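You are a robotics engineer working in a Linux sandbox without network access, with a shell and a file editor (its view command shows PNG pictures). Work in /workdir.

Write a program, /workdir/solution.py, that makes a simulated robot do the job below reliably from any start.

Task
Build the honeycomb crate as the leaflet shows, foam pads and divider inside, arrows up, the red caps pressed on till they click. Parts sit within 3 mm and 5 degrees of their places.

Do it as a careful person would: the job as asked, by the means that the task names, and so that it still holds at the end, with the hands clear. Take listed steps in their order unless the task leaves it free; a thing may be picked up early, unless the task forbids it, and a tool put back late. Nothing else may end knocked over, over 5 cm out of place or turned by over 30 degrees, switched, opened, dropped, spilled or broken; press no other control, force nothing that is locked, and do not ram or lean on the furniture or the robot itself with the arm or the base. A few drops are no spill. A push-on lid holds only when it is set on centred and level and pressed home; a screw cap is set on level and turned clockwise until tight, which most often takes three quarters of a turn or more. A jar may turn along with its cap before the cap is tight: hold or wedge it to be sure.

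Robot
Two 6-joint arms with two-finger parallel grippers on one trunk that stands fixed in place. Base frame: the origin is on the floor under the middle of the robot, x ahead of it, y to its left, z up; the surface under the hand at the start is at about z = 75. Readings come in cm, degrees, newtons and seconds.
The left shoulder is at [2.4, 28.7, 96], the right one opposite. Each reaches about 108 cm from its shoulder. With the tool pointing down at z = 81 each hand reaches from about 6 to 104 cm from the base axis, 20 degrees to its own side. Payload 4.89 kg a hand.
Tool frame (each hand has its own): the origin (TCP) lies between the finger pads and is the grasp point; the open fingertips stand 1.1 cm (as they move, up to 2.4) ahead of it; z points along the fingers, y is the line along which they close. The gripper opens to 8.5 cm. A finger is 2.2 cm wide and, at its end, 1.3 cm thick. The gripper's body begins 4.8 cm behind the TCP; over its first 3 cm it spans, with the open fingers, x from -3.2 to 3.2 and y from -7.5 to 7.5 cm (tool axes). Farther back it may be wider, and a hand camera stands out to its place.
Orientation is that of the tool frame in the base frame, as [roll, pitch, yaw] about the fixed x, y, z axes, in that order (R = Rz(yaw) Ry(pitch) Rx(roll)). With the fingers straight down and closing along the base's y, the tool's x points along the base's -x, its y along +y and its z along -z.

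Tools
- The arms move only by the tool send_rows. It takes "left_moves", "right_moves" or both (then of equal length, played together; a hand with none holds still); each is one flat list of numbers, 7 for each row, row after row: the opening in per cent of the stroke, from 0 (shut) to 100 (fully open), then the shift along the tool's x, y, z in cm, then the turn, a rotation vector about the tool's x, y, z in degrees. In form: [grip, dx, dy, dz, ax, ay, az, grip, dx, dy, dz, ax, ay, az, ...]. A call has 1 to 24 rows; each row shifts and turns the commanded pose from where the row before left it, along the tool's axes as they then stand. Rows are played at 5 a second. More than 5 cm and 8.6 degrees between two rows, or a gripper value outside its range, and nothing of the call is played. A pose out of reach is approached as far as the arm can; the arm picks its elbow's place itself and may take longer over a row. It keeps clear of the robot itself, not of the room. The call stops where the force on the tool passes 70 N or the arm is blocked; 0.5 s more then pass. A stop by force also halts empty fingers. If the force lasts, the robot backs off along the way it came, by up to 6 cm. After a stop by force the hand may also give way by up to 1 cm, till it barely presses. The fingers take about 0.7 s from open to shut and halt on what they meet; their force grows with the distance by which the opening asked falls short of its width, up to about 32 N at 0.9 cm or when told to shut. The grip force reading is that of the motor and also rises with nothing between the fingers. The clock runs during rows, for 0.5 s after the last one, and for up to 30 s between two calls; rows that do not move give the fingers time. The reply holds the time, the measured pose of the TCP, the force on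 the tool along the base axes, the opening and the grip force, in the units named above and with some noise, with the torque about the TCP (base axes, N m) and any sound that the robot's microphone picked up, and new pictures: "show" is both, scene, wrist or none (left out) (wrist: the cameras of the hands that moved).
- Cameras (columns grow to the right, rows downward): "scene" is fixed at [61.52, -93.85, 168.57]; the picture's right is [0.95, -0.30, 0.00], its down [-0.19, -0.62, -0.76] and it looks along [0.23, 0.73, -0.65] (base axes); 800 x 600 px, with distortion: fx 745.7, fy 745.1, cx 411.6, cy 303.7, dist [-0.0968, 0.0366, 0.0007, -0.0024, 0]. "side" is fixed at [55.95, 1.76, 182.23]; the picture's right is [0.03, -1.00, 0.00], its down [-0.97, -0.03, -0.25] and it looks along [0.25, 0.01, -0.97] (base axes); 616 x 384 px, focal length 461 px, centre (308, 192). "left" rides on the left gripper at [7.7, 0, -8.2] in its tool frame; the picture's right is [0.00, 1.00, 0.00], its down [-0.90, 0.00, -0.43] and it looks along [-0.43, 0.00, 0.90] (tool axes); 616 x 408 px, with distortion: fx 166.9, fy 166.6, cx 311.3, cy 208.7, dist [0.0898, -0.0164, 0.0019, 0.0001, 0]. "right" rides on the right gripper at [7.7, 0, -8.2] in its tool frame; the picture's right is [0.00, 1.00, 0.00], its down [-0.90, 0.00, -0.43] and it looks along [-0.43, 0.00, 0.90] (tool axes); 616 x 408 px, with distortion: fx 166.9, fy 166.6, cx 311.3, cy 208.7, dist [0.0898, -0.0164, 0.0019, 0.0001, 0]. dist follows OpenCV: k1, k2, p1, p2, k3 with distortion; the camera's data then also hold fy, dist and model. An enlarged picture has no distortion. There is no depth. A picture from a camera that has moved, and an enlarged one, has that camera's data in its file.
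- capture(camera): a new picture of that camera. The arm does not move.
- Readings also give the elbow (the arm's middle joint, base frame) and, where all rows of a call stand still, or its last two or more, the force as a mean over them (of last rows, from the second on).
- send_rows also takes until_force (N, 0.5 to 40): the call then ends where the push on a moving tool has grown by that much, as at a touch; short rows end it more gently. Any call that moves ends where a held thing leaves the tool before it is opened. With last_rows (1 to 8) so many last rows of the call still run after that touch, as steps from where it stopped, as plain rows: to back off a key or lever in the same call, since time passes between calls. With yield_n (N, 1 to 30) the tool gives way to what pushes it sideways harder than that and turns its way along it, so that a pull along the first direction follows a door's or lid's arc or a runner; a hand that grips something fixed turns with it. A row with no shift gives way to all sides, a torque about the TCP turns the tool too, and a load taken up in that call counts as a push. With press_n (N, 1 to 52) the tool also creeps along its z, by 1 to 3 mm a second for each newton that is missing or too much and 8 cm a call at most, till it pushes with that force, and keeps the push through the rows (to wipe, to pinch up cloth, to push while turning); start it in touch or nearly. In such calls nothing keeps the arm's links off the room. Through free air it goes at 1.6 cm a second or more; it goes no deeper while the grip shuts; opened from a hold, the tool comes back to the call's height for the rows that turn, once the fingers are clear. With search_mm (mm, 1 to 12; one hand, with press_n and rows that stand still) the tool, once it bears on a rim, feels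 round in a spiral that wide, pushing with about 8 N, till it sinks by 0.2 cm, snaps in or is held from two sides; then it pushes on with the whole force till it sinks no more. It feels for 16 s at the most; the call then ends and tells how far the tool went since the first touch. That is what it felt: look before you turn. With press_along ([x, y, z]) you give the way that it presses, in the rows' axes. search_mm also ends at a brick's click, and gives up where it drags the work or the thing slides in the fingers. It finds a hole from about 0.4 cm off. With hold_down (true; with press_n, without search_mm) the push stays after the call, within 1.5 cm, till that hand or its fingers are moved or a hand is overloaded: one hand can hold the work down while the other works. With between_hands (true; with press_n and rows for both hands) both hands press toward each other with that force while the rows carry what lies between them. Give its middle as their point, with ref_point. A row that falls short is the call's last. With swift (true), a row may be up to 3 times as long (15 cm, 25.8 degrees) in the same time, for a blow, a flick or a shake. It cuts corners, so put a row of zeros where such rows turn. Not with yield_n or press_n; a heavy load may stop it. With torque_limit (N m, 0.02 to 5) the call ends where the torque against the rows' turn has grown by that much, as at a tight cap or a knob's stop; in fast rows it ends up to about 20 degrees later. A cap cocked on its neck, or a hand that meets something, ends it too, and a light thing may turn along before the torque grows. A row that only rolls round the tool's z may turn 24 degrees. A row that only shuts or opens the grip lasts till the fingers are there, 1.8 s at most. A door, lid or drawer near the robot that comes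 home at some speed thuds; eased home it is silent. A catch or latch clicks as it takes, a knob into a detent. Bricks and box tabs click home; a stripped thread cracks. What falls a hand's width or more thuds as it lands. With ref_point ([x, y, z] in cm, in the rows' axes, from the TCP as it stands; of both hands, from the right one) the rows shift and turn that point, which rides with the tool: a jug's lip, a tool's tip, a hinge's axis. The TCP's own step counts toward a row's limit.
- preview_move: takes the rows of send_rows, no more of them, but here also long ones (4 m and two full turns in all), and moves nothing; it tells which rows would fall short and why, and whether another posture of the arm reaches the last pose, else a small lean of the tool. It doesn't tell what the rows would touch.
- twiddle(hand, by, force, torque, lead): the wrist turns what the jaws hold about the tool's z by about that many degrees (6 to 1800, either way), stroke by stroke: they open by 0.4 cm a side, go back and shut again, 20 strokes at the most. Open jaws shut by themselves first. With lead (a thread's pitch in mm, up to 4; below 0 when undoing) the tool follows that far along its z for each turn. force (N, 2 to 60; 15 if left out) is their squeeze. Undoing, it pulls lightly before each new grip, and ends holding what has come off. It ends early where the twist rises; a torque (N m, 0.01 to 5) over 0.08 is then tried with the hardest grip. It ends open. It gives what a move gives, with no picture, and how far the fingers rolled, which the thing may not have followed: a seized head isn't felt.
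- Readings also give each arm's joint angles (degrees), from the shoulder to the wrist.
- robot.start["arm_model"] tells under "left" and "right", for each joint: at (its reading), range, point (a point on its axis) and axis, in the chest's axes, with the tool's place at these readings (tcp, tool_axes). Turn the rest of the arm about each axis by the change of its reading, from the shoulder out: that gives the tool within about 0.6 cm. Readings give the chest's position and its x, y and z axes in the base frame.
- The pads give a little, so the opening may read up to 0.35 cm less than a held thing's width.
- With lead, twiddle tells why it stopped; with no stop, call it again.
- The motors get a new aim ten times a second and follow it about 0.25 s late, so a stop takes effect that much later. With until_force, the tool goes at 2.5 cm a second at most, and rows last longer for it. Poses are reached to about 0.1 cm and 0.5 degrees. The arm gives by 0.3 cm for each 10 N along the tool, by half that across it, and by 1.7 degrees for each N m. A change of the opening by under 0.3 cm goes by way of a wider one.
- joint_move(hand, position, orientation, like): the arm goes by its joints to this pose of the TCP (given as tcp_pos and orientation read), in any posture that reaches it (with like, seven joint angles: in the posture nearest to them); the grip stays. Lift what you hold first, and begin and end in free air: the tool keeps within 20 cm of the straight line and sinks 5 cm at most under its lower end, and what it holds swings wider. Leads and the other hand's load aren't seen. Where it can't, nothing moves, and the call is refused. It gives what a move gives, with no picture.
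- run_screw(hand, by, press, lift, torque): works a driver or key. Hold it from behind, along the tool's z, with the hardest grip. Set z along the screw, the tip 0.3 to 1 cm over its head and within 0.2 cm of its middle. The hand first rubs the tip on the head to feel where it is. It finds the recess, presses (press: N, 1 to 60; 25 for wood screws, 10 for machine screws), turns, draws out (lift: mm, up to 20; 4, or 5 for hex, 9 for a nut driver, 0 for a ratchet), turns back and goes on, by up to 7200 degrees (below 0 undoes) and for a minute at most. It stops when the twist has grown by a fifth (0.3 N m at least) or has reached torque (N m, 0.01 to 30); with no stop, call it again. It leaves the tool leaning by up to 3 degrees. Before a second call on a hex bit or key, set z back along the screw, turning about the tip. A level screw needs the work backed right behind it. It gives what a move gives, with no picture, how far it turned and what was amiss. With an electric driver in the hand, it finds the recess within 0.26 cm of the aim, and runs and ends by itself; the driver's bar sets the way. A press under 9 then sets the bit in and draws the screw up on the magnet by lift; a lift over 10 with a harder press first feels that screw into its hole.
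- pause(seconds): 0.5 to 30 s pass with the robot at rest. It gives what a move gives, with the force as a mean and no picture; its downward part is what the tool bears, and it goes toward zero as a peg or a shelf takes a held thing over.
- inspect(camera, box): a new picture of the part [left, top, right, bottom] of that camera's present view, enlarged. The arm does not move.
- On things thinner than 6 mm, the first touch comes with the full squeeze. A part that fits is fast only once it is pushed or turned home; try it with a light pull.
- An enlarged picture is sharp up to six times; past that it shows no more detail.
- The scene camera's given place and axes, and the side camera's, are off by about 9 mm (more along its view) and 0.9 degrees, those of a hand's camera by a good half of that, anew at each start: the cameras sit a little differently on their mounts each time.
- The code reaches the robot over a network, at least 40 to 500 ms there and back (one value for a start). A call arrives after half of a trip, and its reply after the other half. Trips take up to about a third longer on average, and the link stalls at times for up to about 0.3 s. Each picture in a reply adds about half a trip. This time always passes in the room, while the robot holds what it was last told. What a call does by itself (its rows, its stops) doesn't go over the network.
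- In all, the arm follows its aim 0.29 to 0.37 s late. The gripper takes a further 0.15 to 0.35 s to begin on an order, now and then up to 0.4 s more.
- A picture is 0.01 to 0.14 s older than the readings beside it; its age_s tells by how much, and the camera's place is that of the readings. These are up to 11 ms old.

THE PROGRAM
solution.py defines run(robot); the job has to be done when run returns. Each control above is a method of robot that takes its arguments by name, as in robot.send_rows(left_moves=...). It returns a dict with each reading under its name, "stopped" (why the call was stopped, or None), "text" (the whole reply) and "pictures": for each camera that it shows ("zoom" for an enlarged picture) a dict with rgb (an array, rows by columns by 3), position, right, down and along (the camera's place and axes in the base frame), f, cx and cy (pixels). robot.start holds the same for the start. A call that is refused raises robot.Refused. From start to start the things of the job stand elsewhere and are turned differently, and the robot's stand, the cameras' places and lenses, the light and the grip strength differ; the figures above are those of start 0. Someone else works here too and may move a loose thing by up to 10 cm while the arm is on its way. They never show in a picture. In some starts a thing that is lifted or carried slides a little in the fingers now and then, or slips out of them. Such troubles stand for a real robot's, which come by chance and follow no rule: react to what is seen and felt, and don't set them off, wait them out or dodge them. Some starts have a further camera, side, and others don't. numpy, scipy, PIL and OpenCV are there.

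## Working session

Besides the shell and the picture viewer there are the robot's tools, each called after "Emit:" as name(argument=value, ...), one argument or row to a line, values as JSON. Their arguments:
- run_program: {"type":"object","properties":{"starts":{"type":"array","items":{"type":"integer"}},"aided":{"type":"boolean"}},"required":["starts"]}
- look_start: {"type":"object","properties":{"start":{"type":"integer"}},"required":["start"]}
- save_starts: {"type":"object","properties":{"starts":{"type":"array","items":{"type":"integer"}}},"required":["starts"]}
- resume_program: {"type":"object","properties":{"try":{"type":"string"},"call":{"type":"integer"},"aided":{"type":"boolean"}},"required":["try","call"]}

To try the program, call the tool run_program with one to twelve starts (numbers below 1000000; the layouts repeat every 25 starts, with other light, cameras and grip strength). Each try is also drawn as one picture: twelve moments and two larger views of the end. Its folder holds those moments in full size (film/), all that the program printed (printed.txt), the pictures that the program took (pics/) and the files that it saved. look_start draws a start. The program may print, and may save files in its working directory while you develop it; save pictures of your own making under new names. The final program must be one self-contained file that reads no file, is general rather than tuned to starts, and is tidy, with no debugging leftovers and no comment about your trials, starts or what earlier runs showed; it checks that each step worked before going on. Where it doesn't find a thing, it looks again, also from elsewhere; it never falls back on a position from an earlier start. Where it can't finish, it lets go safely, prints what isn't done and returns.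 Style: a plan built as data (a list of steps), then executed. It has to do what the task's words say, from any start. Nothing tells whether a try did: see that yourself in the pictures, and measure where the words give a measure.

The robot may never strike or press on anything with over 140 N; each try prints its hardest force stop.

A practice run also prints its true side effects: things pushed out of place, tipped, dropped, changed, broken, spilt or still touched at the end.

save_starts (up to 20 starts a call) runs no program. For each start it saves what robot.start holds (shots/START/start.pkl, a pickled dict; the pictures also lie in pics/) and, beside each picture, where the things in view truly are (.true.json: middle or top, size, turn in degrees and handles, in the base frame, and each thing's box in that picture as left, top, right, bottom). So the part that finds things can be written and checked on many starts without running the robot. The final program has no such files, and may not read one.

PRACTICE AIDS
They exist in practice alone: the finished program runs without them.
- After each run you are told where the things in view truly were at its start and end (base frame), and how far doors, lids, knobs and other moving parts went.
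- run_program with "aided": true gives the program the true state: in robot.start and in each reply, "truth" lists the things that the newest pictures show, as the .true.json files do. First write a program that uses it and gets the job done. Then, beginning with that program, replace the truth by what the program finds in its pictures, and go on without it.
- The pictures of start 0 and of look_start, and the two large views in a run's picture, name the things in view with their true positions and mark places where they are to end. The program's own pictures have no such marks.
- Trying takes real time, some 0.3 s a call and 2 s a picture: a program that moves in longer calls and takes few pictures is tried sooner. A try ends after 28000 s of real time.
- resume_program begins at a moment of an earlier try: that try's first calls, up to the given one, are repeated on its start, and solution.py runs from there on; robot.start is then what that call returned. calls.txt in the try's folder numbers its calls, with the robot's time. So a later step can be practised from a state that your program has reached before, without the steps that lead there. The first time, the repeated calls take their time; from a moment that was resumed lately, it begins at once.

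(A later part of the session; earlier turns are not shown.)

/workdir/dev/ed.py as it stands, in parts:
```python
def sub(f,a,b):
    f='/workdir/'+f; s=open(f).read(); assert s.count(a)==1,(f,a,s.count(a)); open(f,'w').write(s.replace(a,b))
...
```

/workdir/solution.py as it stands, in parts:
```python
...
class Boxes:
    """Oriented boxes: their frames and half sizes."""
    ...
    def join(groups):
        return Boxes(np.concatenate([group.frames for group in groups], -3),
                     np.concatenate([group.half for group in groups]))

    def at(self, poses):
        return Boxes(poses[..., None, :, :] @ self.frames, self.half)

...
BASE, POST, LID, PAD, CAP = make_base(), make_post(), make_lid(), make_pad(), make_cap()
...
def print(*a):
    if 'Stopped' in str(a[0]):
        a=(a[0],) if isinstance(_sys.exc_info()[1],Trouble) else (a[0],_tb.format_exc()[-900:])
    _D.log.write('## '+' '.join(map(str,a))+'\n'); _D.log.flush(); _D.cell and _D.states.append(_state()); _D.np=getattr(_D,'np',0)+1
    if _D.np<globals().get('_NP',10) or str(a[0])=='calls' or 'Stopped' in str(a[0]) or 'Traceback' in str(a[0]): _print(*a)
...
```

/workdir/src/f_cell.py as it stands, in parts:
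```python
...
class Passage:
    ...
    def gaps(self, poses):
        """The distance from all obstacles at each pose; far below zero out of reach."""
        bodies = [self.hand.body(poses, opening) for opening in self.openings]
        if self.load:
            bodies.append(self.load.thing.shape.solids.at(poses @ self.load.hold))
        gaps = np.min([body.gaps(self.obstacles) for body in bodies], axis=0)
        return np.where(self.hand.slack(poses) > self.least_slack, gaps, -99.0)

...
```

```bash
cd /workdir && cat src/f_cell.py
```

```text
# ---------------------------------------------------------------- the work cell: ways and looks

BENCH_GUESS = 75.0
TALLEST = 14.0              # no part on the bench stands higher
BENCH_IN_FRONT = 18.5       # from the base to safely past the bench's edge
ROOM_ON_THE_LEFT = 53.7     # from the base to the room's wall
NEXT_JOB = (48, 5), (74, TALLEST)   # from the base to its flat and its tall things, and heights
ROOM_BEHIND = 28.0          # from the base to where the leaflets may stand
ELBOW_ROOM = 2.0            # that a working hand leaves to the one that watches
INLAND = 20.0               # loads are carried this far behind the bench's edge


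def around(point, radius, height=0.0):
    """Points that outline a round region."""
    return np.array(barrel((radius, -height / 2), (radius, height / 2), sides=8)) + point


class Passage:
    """The room that one hand has for a move, with or without a load."""

    def __init__(self, hand, obstacles, openings, load=None):
        self.hand, self.obstacles, self.openings, self.load = hand, obstacles, set(openings), load
        self.least_slack = min(-0.4, hand.slack(hand.pose[None])[0] - 0.4)

    def gaps(self, poses):
        """The distance from all obstacles at each pose; far below zero out of reach."""
        bodies = [self.hand.body(poses, opening) for opening in self.openings]
        if self.load:
            bodies.append(self.load.thing.shape.solids.at(poses @ self.load.hold))
        gaps = np.min([body.gaps(self.obstacles) for body in bodies], axis=0)
        return np.where(self.hand.slack(poses) > self.least_slack, gaps, -99.0)

    def least_gap(self, waypoints):
        legs = [between(a, b, 1.5, 4.0) for a, b in zip(waypoints, waypoints[1:])]
        poses = np.concatenate([waypoints[:1], *legs])
        return self.gaps(poses).min() if self.hand.slack(poses).min() > self.least_slack else -99.0

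    def freed(self, pose):
        """The pose lifted till the load is out of its guides."""
        poses = lifted(np.arange(3, 14, 0.5)) @ pose
        return poses[np.argmax(self.gaps(poses) > 0.6)]

    def column(self, pose):
        """Poses above one, drawn back where reach runs out, to which the way is straight."""
        heights = np.arange(0, 30, 1.5)
        poses = lifted(heights) @ pose
        lack = (0.8 - self.hand.slack(poses)).clip(0, 8)
        back = unit((self.hand.shoulder - pose[:3, 3]) * (1, 1, 0))
        poses[:, :3, 3] += np.outer((1.2 * (lack - min(lack[0], 0.5))).clip(0, heights), back)
        gaps = self.gaps(poses)
        tight = np.clip(gaps[0] - 0.3, -50, 0.2)
        passable = np.cumprod(gaps >= tight).astype(bool)
        for index in np.nonzero(passable & (lack > 0))[0]:
            passable[index] = self.least_gap([pose, poses[index]]) >= tight
        return [(end, gap) for end, gap in zip(poses[passable], gaps[passable]) if gap > 0.4]

    def exits(self, pose):
        """Roomier poses in any direction from a tight one, to which the way is no tighter."""
        steps = RANDOM.uniform((-12, -10, 0, -12, -12, -15), (4, 10, 9, 12, 12, 15), (300, 6))
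        poses = shift(*pose[:3, 3]) @ twist(steps) @ shift(*-pose[:3, 3]) @ pose
        gaps, tight = self.gaps(poses), np.clip(self.gaps(pose[None])[0] - 0.1, -50, 0.2)
        ends = [poses[index] for index in np.argsort(-gaps)[:60] if gaps[index] > 0.6]
        return itertools.islice((end for end in ends if self.least_gap([pose, end]) >= tight), 5)

    def crossing(self, a, b):
        """The straight way between two poses, on which the wrist does not wind past its stop."""
        middle = midway(a, b)
        first, half, last = self.hand.rolls(np.array([a, middle, b]))
        return [a, b] if abs(first - last) < 160 else [
            a, middle @ turn(z=(first + last) / 2 - half), b]

    def detour(self, a, b):
        middle = (a[:3, 3] + b[:3, 3]) / 2 + RANDOM.uniform((-22, -12, -3), (3, 12, 14))
        azimuth = heading(middle - self.hand.shoulder) + RANDOM.uniform(-60, 60)
        return [a, shift(*middle) @ leaning(azimuth, RANDOM.uniform(0, 35)), b]

    def route(self, start, goal):
        """Waypoints, if any, that lead up and over to above the goal: low, short and clear."""
        wanted = 2.2 + (0.12 * self.load.thing.shape.radius if self.load else 0)

        def cost(waypoints, gap):
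            points = np.array(waypoints)[:, :3, 3]
            length = np.linalg.norm(np.diff(points, axis=0), axis=1).sum()
            return length + 2 * points[:, 2].mean() + 15 * max(0, wanted - gap)

        pairs = [([a, b], min(gap_a, gap_b)) for (a, gap_a), (b, gap_b)
                 in itertools.product(self.column(start), self.column(goal))]
        pairs.sort(key=lambda pair: cost(*pair))
        best, lowest = [], np.inf
        for ends, gap in pairs:
            if cost(ends, gap) >= lowest:
                break
            waypoints = self.crossing(*ends)
            gap = self.least_gap(waypoints)
            if gap > 0.4 and cost(ends, gap) < lowest:
                best, lowest = waypoints, cost(ends, gap)
        for index in RANDOM.integers(len(pairs), size=150) if pairs and not best else ():
            waypoints = self.detour(*pairs[index][0])
            gap = self.least_gap(waypoints)
            if gap > 0.4 and cost(waypoints, gap) < lowest:
                best, lowest = waypoints, cost(waypoints, gap)
        return best


class Cell:
    """What is known of the bench, and how the hands get about over it and look at it."""

    def __init__(self, robot):
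        self.link = Link(robot)
        self.hands = [Hand(self.link, side) for side in ('left', 'right')]
        self.base, self.things, self.fixtures = None, [], []
        self.bench = BENCH_GUESS

    def other(self, hand):
        return self.hands[hand is self.hands[0]]

    def nearer_hand(self, point):
        return min(self.hands, key=lambda hand: np.linalg.norm(hand.shoulder - point))

    def solids(self, *without):
        things = [thing for thing in [self.base, *self.things] if thing and thing not in without]
        return self.fixtures + [thing.boxes for thing in things
                                if thing.state in ('loose', 'built')]

    def level(self, point):
        """The height of the highest known thing around a point."""
        corners = Boxes.join(self.solids()).corners().reshape(-1, 3)
        return corners[(np.abs(corners - point)[:, :2] < 14).all(1), 2].max(initial=self.bench)

    def floor_under(self, point):
        depth = Boxes.join(self.solids()).first_hits(point, -UP[None])[0]
        return max(self.bench, point[2] - depth)

    def room(self):
        """The bench, what borders on it, and all space that a part not yet found may take."""
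        lost = [thing for thing in self.things if thing.state == 'lost']
        charted = self.fixtures and not lost
        spans = [(self.front, 200, -150, 150, 0, self.bench + (0 if charted else TALLEST))]
        for thing in lost:
            x, y, z = thing.middle
            top = min(z + thing.shape.size[2] / 2, self.bench + 22,
                      self.level(thing.middle) + 2 * thing.shape.radius)
            spans += [(x - 12, x + 12, y - 12, y + 12, 0, top)]
        if self.base:
            y = self.base.pose[1, 3]
            spans += [(-50, 200, y + ROOM_ON_THE_LEFT, 150, 0, 200)]
            spans += [(self.front, 200, -150, y - aside, 0, self.bench + height)
                      for aside, height in NEXT_JOB]
        return Boxes.spanning(*spans)

    @property
    def front(self):
        return self.base.pose[0, 3] - BENCH_IN_FRONT if self.base else 30.0

    @property
    def leaflets(self):
        foot = shift(self.base.pose[0, 3] + ROOM_BEHIND, self.base.pose[1, 3], self.bench)
        return Boxes.spanning((0, 30, -90, 28, 0, 40)).at(foot @ turn(y=20))

    def passage(self, hand, *openings):
        other = self.other(hand)
        obstacles = [self.room(), other.boxes, *other.burden(other.pose), *self.solids()]
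        return Passage(hand, Boxes.join(obstacles), [round(hand.opening, 1), *openings], hand.load)

    def prospect(self, hand, thing, openings, load=None):
        """The room that a hand will have to work on a thing, while the other hand watches."""
        watcher = self.other(hand)
        body = watcher.boxes_at(self.lookout(watcher), WIDE)
        obstacles = [self.room(), Boxes(body.frames, body.half + ELBOW_ROOM)]
        return Passage(hand, Boxes.join(obstacles + self.solids(thing)), openings, load)

    def over_base(self, point):
        return (np.abs(apply(inv(self.base.pose), point)[:2]) < BASE.size[:2] / 2).all()

    def inland_route(self, passage, goal):
        """Waypoints, if any, that keep a load back from the edge over which it could fall."""
        start, load = passage.hand.pose, passage.load

        def behind(pose):
            lack = self.front + INLAND - apply(pose @ load.hold, load.thing.shape.middle)[0]
            return [shift(lack) @ pose] if lack > 4 else []

        if not load or np.linalg.norm((goal - start)[:2, 3]) < 10:
            return []
        low = shift(z=1.5) @ start
        way, room = [low, *behind(low)], min(2, passage.gaps(low[None])[0])
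        if len(way) < 2 or passage.least_gap(way) < max(0.6, room - 0.1):
            way = []
        for stop in [*behind(goal), goal]:
            leg = passage.route(way[-1] if way else start, stop)
            if not leg:
                return []
            way += leg
        return way

    def travel(self, hand, goal, opening=WIDE):
        """Takes the hand to a pose; empty fingers take the opening on the way."""
        opening = hand.grip if hand.load else opening
        if max(difference(hand.pose, goal)) < 0.7 and hand.grip == opening:
            return
        passage = self.passage(hand, *[] if hand.load else [opening])
        waypoints = self.inland_route(passage, goal) or passage.route(hand.pose, goal)
        if not waypoints and passage.column(goal):
            end = next((end for end in passage.exits(hand.pose) if passage.route(end, goal)), None)
            if end is not None:
                hand.feel(end, force=10)
                waypoints = passage.route(hand.pose, goal)
        if not waypoints:
            raise Blocked(f'there is no free way for the {hand.side} hand')
        hand.grip = opening
        if hand.move(*waypoints):
            raise Blocked(f'the {hand.side} hand was stopped on its way')
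        if difference(waypoints[-1], goal)[0] > 0.1 and hand.feel(goal, force=10):
            hand.feel(shift(z=1.5) @ hand.pose, force=20)

    def park(self, hand):
        self.travel(hand, shift(52, 32 * hand.sign, self.bench + 33) @ leaning(0, 0))

    def park_empty_hands(self):
        """Tries each hand twice, as one may be in the way of the other."""
        for hand in self.hands * 2:
            if not hand.load:
                with suppress(Blocked):
                    self.park(hand)

    def lookout(self, hand):
        """A pose well back on the hand's own side, with its camera on the crate."""
        crate = apply(self.base.home, (0, 0, WALL_HEIGHT))
        return viewpoint(crate, -45 * hand.sign, 35, 46, above=3)

    def watch(self, hand):
        self.travel(hand, self.lookout(hand))

    def picture(self, hand, points):
        return hand.picture(points, Boxes.join([arm.boxes for arm in self.hands]))

    def look(self, point, radius, count):
        hand = self.nearer_hand(point)
        self.watch(self.other(hand))
        return self.survey(hand, point, radius, count)

    def survey(self, hand, point, radius, count):
        """Views of a region from sides that differ as much as reach and the way of sight allow."""
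        near = max(19.0, 1.6 * radius)
        poses = np.array([viewpoint(point, azimuth, tilt, distance)
                          for azimuth in range(-120, 121, 20) for tilt in (0, 12, 24, 36, 46)
                          for distance in (near, near + 6, near + 13)])
        room = self.passage(hand, WIDE).gaps(poses), hand.body(poses, WIDE).gaps(self.leaflets)
        poses = poses[np.min([*room, hand.slack(poses)], axis=0) > 2.5]
        eyes = (poses @ CAMERA)[:, :3, 3]
        rays = unit(eyes - point)
        spots = around(point + UP, radius / 2)[::2]
        solids = Boxes.join([self.other(hand).boxes, *self.solids()])
        merit = np.array([(solids.first_hits(eye, spots - eye) > 1).mean() for eye in eyes])
        merit += rays[:, 2] - 0.012 * np.linalg.norm(eyes - point, axis=1)
        merit += RANDOM.uniform(0, 0.05, len(eyes))
        novelty, views = np.full(len(eyes), 0.55), []
        region = around(point, radius, min(radius, 12))
        for _ in range(min(count + 3, len(poses))):
            best = np.argmax(merit + novelty)
            novelty = np.minimum(novelty, np.linalg.norm(rays - rays[best], axis=1))
            merit[best] = -9
            try:
                self.travel(hand, poses[best])
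            except Trouble:
                continue
            views.append(self.picture(hand, region))
            if len(views) == count:
                break
        if len(views) < 2:
            views += [self.picture(arm, region) for arm in self.hands]
        return views


# ---------------------------------------------------------------- finding the parts

STATIONS = [(10, 30), (17, 3), (-2, -28), (13, -27), (22, 30), (0, 22), (6, -20), (5, -38)]


def resting(shape, centre, extent, floor, step):
    """Poses of a shape that stands on the floor, on a grid around the centre."""
    xs, ys = (np.arange(-half, half + step, step) for half in extent)
    count = 1 if shape is CAP else round(6.3 * shape.radius / shape.turns / step / 1.3)
    count = 12 if shape is POST else count
    yaws = np.arange(count) * 360 / shape.turns / count
    x, y, yaw = (grid.ravel() for grid in np.meshgrid(xs + centre[0], ys + centre[1], yaws))
    return twist(np.c_[x, y, 0 * x + floor, 0 * x, 0 * x, yaw]).astype(np.float32)


class Finder(Cell):
    """Finds the base and the parts, at the start and whenever one has gone astray."""

    def glimpse_base(self):
        """The hand whose camera first sees the base, and roughly where that is."""
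        for ahead, aside, hand in itertools.product((72, 55), (8, 30), self.hands):
            spot = np.array([ahead, aside * hand.sign, self.bench])
            self.travel(hand, viewpoint(spot, 0, 12, 40))
            matcher = Matcher(BASE, [self.picture(hand, np.zeros((0, 3)))])
            seeds = resting(BASE, spot, (25, 40), self.bench + DECK_HEIGHT, 1.5)
            fits = matcher.discover(matcher.shortlist(seeds, 0.7, 500), (2, 2, 2, 0, 0, 8), 4)
            if fits and fits[0].sure:
                return hand, fits[0].pose @ turn(z=180 * (fits[0].pose[1, 0] < 0))
            self.park(hand)
        raise Trouble('the base is not to be seen')

    def calibrate_on(self, hand, base):
        stations = [(0, 25, 24, 20, 0), (-75, 28, 24, 20, 9), (-95, 0, 24, 20, -9),
                    (-30, -12, 27, 20, 0), (0, 3, 22, 30, 12), (75, 0, 24, 20, 0),
                    (60, 18, 25, 20, -8), (-45, 35, 50, -5, 0)]
        deck = apply(base, block(-14, 14, -10.7, 10.7, -1, 1))
        views = []
        for azimuth, tilt, distance, above, aside in stations:
            pose = viewpoint(base[:3, 3], azimuth * hand.sign, tilt, distance, above)
            with suppress(Trouble):
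                self.travel(hand, pose @ shift(y=aside * hand.sign))
                views.append(self.picture(hand, deck))
        self.park(hand)
        if len(views) < 5:
            raise Trouble(f'the {hand.side} hand cannot get a good look at the base')
        return calibrate(hand.camera, views, base)

    def find_base(self):
        """Finds the base, and calibrates both cameras on it till they agree."""
        for hand in self.hands:
            self.park(hand)
        for _ in range(3):
            hand, rough = self.glimpse_base()
            first = self.calibrate_on(hand, rough)
            second = self.calibrate_on(self.other(hand), first.pose)
            apart, _ = difference(first.pose, second.pose)
            if min(first.edges, second.edges) > 0.7 and apart < 0.3:
                pose = midway(first.pose, second.pose)
                self.base, self.bench = Thing(BASE, pose, pose, 'built'), pose[2, 3] - DECK_HEIGHT
                return
        raise Trouble('the two cameras do not agree on where the base is')

    def vacant(self, shape, poses, overlap=0.4):
        """At which of the poses the shape leaves room for the known parts, lean as these may."""
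        known = [(thing.shape.core if thing.state == 'built' else thing.shape.foot).at(thing.pose)
                 for thing in [self.base, *self.things] if thing.state in ('loose', 'built')]
        return shape.core.at(poses).gaps(Boxes.join(known), far=0.0) > -overlap

    def spot(self, shape, views, centre):
        """Yields fits of parts of a shape, not yet known, that stand upright around the centre."""
        held_up = shape in STANDING
        step = {LID: 1.5, PAD: 1.2, POST: 0.9}.get(shape, 0.7)
        spread = (step * 1.3, step * 1.3, 0, 0, 0, {CAP: 0, POST: 25}.get(shape, 8))
        seeds = resting(shape, centre, (17, 15), self.bench + held_up * HOLDER_HEIGHT, step)
        seeds = Matcher(shape, views, self.solids()).shortlist(seeds, step / 2, 4000)
        while len(seeds):
            matcher = Matcher(shape, views, self.solids())
            seeds = matcher.shortlist(seeds[self.vacant(shape, seeds)], step / 2, 4000)
            fits = [fit for fit in matcher.discover(seeds, spread, 4)
                    if fit.good and self.vacant(shape, fit.pose)[0]]
            if not fits:
                return
            yield fits[0]

    def stations(self):
        """Points to look at, which together cover the bench on both sides of the base."""
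        return [self.base.pose[:3, 3] + (x, y, 2 - DECK_HEIGHT) for x, y in STATIONS]

    def could_rest(self, fit):
        """Whether a part would stay as the fit has it: lying on the bench, or touching another."""
        shape = fit.shape
        points = apply(fit.pose, shape.vertices)
        floor = min(points[:, 2].min(), self.bench + HOLDER_HEIGHT)
        feet = points[points[:, 2] < max(floor, self.bench) + 0.4] - apply(fit.pose, shape.middle)
        lies = ((feet @ spun(8)[:, :3, 0].T).max(0, initial=-1) > 0).all()
        return lies or shape.solids.at(fit.pose).gaps(Boxes.join(self.solids()))[0] < 0.3

    def credit(self, fit):
        return fit.merit() - 0.2 * fit.count * (not self.could_rest(fit))

    def laid_flat(self, shape, pose):
        """The pose tipped onto the nearest of the part's sides, on whatever is below it."""
        middle, axis = apply(pose, shape.middle), pose[:3, np.abs(pose[2, :3]).argmax()]
        tipping = unit(np.cross(axis, UP * axis[2])) * math.degrees(math.acos(min(1, abs(axis[2]))))
        pose = shift(*middle) @ turn(*tipping) @ shift(*-middle) @ pose
        return shift(z=self.floor_under(middle) - apply(pose, shape.vertices)[:, 2].min()) @ pose

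    def scrutinise(self, fit):
        """The fit again, from closer views of its own."""
        shape = fit.shape
        views = self.look(apply(fit.pose, shape.middle), shape.radius + 3, 3)
        matcher = Matcher(shape, views, self.solids())
        swing = min(30, 50 / shape.radius)
        free = matcher.fit(fit.pose, (0.8, 0.8, 0.8, swing, swing, swing), tries=3000)
        flat = matcher.fit(self.laid_flat(shape, free.pose), (1.2, 1.2, 0, 0, 0, swing))
        level = matcher.fit(fit.pose, (0.8, 0.8, 0, 0, 0, swing / 2))
        doubts = (flat, 0), (level, 0.05 * (tilt_of(fit.pose) > 0.1)), (free, 0.05)
        fit, _ = max(doubts, key=lambda pair: self.credit(pair[0]) - pair[1] * pair[0].count)
        return matcher.right_way(max([fit, *matcher.look_alikes(fit.pose)], key=Fit.merit))

    def find_parts(self, needed):
        """Looks over the bench till all the needed parts are found."""
        def missing(shape):
            return needed.count(shape) - sum(thing.shape is shape for thing in self.things)

        for point in self.stations() * 2:
            if not any(map(missing, needed)):
                break
            views = self.look(point, 18, 4)
            for shape in (LID, PAD, CAP, POST, LONG_WALL, DIVIDER, SHORT_WALL):
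                if shape is SHORT_WALL and missing(LONG_WALL) + missing(DIVIDER):
                    continue
                for fit in itertools.islice(self.spot(shape, views, point), missing(shape)):
                    if fit.likely and (not fit.sure or fit.pose[2, 2] < 0):
                        fit = self.scrutinise(fit)
                    if not (fit.sure and self.vacant(shape, fit.pose)[0]):
                        break
                    self.things.append(Thing(shape, fit.pose, shape.upright(fit.pose)))
        lacking = sorted({shape.name for shape in needed if missing(shape)})
        if lacking:
            raise Trouble(f'not found on the bench: {", ".join(lacking)}')
        self.add_fixtures()

    def add_fixtures(self):
        """Notes the holder and the rack, which lie under the posts and the boards."""
        for thing in self.things:
            if thing.shape is POST:
                spans = (-3, 3, -3, 3, -HOLDER_HEIGHT, 0), (-0.5, 0.5, -0.5, 0.5, 0, PEG_HEIGHT)
            elif thing.shape in BOARDS:
                spans = [(-11, 11, -2, 2, -HOLDER_HEIGHT, 0)]
                spans += [(-9, 9, 0.7 * side, 1.2 * side, 0, RACK_HEIGHT) for side in (1, -1)]
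            else:
                continue
            self.fixtures.append(Boxes.spanning(*spans).at(thing.home))

    def strewn(self, shape, centre, count):
        """Random poses in which a part may have come down on what stands around the centre."""
        cells = np.mgrid[-80:80, -80:80].reshape(2, -1).T * 0.5
        eye = np.r_[centre[:2], 1e4]
        rays = np.c_[cells, np.full(len(cells), self.bench - eye[2])]
        depth = Boxes.join(self.solids()).first_hits(eye, rays).clip(max=1)
        relief = (eye[2] + depth * rays[:, 2]).reshape(160, 160).astype(np.float32)
        sides = twist([[0, 0, 0, x, y, 0] for x, y in
                       ((0, 0), (0, 0), (180, 0), (90, 0), (-90, 0), (0, 90), (0, -90))])
        points = np.r_[shape.points[:50], shape.coats[0][1][:24]] - shape.middle
        size, batches = 10000, []
        for _ in range(count // size):
            tilt = unit(RANDOM.normal(size=(size, 2))) * 60 * RANDOM.uniform(size=(size, 1)) ** 2
            spot = RANDOM.uniform(-1, 1, (size, 6)) * (17, 17, 0, 0, 0, 180)
            poses = twist(spot) @ twist(np.pad(tilt, ((0, 0), (3, 1))))
            poses = (poses @ RANDOM.choice(sides, size)).astype(np.float32)
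            x, y, z = Matcher.turned(poses, points) + poses[:, :3, 3].T[..., None]
            lifts = np.sort(relief[(2 * x + 80).astype(int), (2 * y + 80).astype(int)] - z)
            poses[:, 2, 3] = lifts[np.arange(size), -RANDOM.choice((1, 2, 6), size)]
            batches.append(shift(*centre[:2]) @ poses @ shift(*-shape.middle))
        return np.concatenate(batches).astype(np.float32)

    def stray_edges(self, shape, views, centre):
        """Frames along straight edges that the views agree on and that no known thing has."""
        ends = np.concatenate([one.cross(two, shape.colour)
                               for one, two in itertools.permutations(views, 2)])
        spans = ends[:, 1] - ends[:, 0]
        lengths = np.linalg.norm(spans, axis=1)
        usable = (3 < lengths) & (lengths < 2 * shape.radius) & (ends[..., 2] > self.bench).all(1)
        usable &= (np.abs(ends - centre) < 22).all((1, 2))
        frames = framed(ends[usable].mean(1), unit(spans[usable]))
        probes = Boxes.spanning((0,) * 6).at(frames)
        frames = frames[probes.gaps(Boxes.join(self.solids()), far=1.0) > 0.3]
        stick = (-1.8, 1.8, -0.01, 0.01, -0.01, 0.01)
        matcher = Matcher(Shape('edge', shape.colour, [block(*stick)], [stick], 0.3), views,
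                          self.solids())
        return frames[np.argsort(-matcher.edge_share(frames, 0.05, ...))[:100]]

    def trace(self, thing, views, centre):
        """The fit of a lost part that lies in any way around the centre; or None."""
        shape = thing.shape
        matcher = Matcher(shape, views, self.solids())
        spread = (1, 1, 1, *[min(30, 70 / shape.radius)] * 3)
        hints = [thing.pose, thing.home]
        if thing.place is not None:
            hints.append(self.base.pose @ thing.place)
        fits = [matcher.fit(hint, spread) for hint in hints]
        if not any(fit.sure and self.could_rest(fit) and self.vacant(shape, fit.pose)[0]
                   for fit in fits):
            for seeds in (self.strewn(shape, centre, 300000),
                          shape.laid_along(self.stray_edges(shape, views, centre), 3000)):
                seeds = matcher.shortlist(seeds, 0.5, 5000)
                seeds = matcher.breed(seeds, lambda poses: self.vacant(shape, poses, 0.7))
                fits += matcher.discover(seeds, spread, 5)
            fits += itertools.islice(self.spot(shape, views, centre), 1)
        fits = [fit for fit in fits if fit.good and self.vacant(shape, fit.pose)[0]]
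        return max(fits, key=self.credit, default=None)

    def audit(self, views):
        """Notes which of the loose parts in view have been knocked askew, or knocked away."""
        for thing in self.things:
            if thing.state != 'loose' or thing.shape is CAP:
                continue
            matcher = Matcher(thing.shape, views, self.solids(thing))
            fit = matcher.judge(thing.pose)
            standing = thing.shape in STANDING and tilt_of(thing.pose) < 20
            if standing and fit.count > 100 and not fit.sure:
                spread = (2, 0.3, 0.2, 16, 1, 2)
                spread = (0.3, 0.3, 0.3, 20, 20, 10) if thing.shape is POST else spread
                askew = matcher.fit(thing.pose, spread, thing.pose, 3000)
                if askew.edges > 0.45 and askew.beats(fit, 0.12):
                    fit, thing.pose = askew, askew.pose
            if fit.count > 150 and fit.edges < 0.55:
                thing.state = 'lost'

    def relocate(self, thing):
        """Looks for a part that has been moved or dropped, first where it was last."""
        shape, last = thing.shape, thing.middle
        last[2] = self.floor_under(last + 40 * UP) + 2
        stations = sorted(self.stations(), key=lambda point: np.linalg.norm(point - last))
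        for point in [last, last, *stations[:5]]:
            views = self.look(point, 16, 4)
            self.audit(views)
            fit = self.trace(thing, views, point)
            fit = fit and fit.likely and self.scrutinise(fit)
            if fit and fit.sure and self.vacant(shape, fit.pose)[0]:
                thing.pose = shape.upright(fit.pose) if shape in (PAD, DIVIDER) else fit.pose
                thing.state = 'loose'
                return self.audit(views)
        raise Trouble(f'the {shape.name} is not to be found', 4)
```

```bash
cd /workdir && python3 - <<'EOF'
exec(open('dev/ed.py').read())
sub('src/f_cell.py', '''        """At which of the poses the shape leaves room for the known parts, lean as these may."""
        known = [(thing.shape.core if thing.state == 'built' else thing.shape.foot).at(thing.pose)
                 for thing in [self.base, *self.things] if thing.state in ('loose', 'built')]
        return shape.core.at(poses).gaps(Boxes.join(known), far=0.0) > -overlap
''', '''        """At which of the poses the shape leaves room for the known parts, lean as these may.

        A loose cap counts against other caps only, as anything heavier would knock it aside.
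        """
        known = [(thing.shape.core if thing.state == 'built' else thing.shape.foot).at(thing.pose)
                 for thing in [self.base, *self.things] if thing.state == 'built'
                 or thing.state == 'loose' and (thing.shape is not CAP or shape is CAP)]
        return shape.core.at(poses).gaps(Boxes.join(known), far=0.0) > -overlap
''')
EOF
cat dev/build.sh; dev/build.sh final; wc solution.py; python3 -m pyflakes solution.py 2>&1 | head; python3 -c "import solution; print('ok')"; diff dev/final_054.py solution.py; awk 'length>100' solution.py | wc -l
```

```text
#!/bin/bash
cd /workdir
if [ "$1" = final ]; then cat src/[a-z]_*.py > solution.py; else cat src/[a-z]_*.py dev/wrap.py > solution.py; fi
python3 -c "import ast;ast.parse(open('solution.py').read())" && wc -l solution.py
2621 solution.py
  2621  15365 129566 solution.py
python3.13: No module named pyflakes
ok
1165c1165
< ROOM_ON_THE_RIGHT = 48.0    # from the base to the things of another job
---
> NEXT_JOB = (48, 5), (74, TALLEST)   # from the base to its flat and its tall things, and heights
1304,1305c1304,1306
<             spans += [(-50, 200, y + ROOM_ON_THE_LEFT, 150, 0, 200),
<                       (self.front, 200, -150, y - ROOM_ON_THE_RIGHT, 0, self.bench + TALLEST)]
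---
>             spans += [(-50, 200, y + ROOM_ON_THE_LEFT, 150, 0, 200)]
>             spans += [(self.front, 200, -150, y - aside, 0, self.bench + height)
>                       for aside, height in NEXT_JOB]
1495c1496,1499
<         """At which of the poses the shape leaves room for the known parts, lean as these may."""
---
>         """At which of the poses the shape leaves room for the known parts, lean as these may.
> 
>         A loose cap counts against other caps only, as anything heavier would knock it aside.
>         """
1497c1501,1502
<                  for thing in [self.base, *self.things] if thing.state in ('loose', 'built')]
---
>                  for thing in [self.base, *self.things] if thing.state == 'built'
>                  or thing.state == 'loose' and (thing.shape is not CAP or shape is CAP)]
0
```

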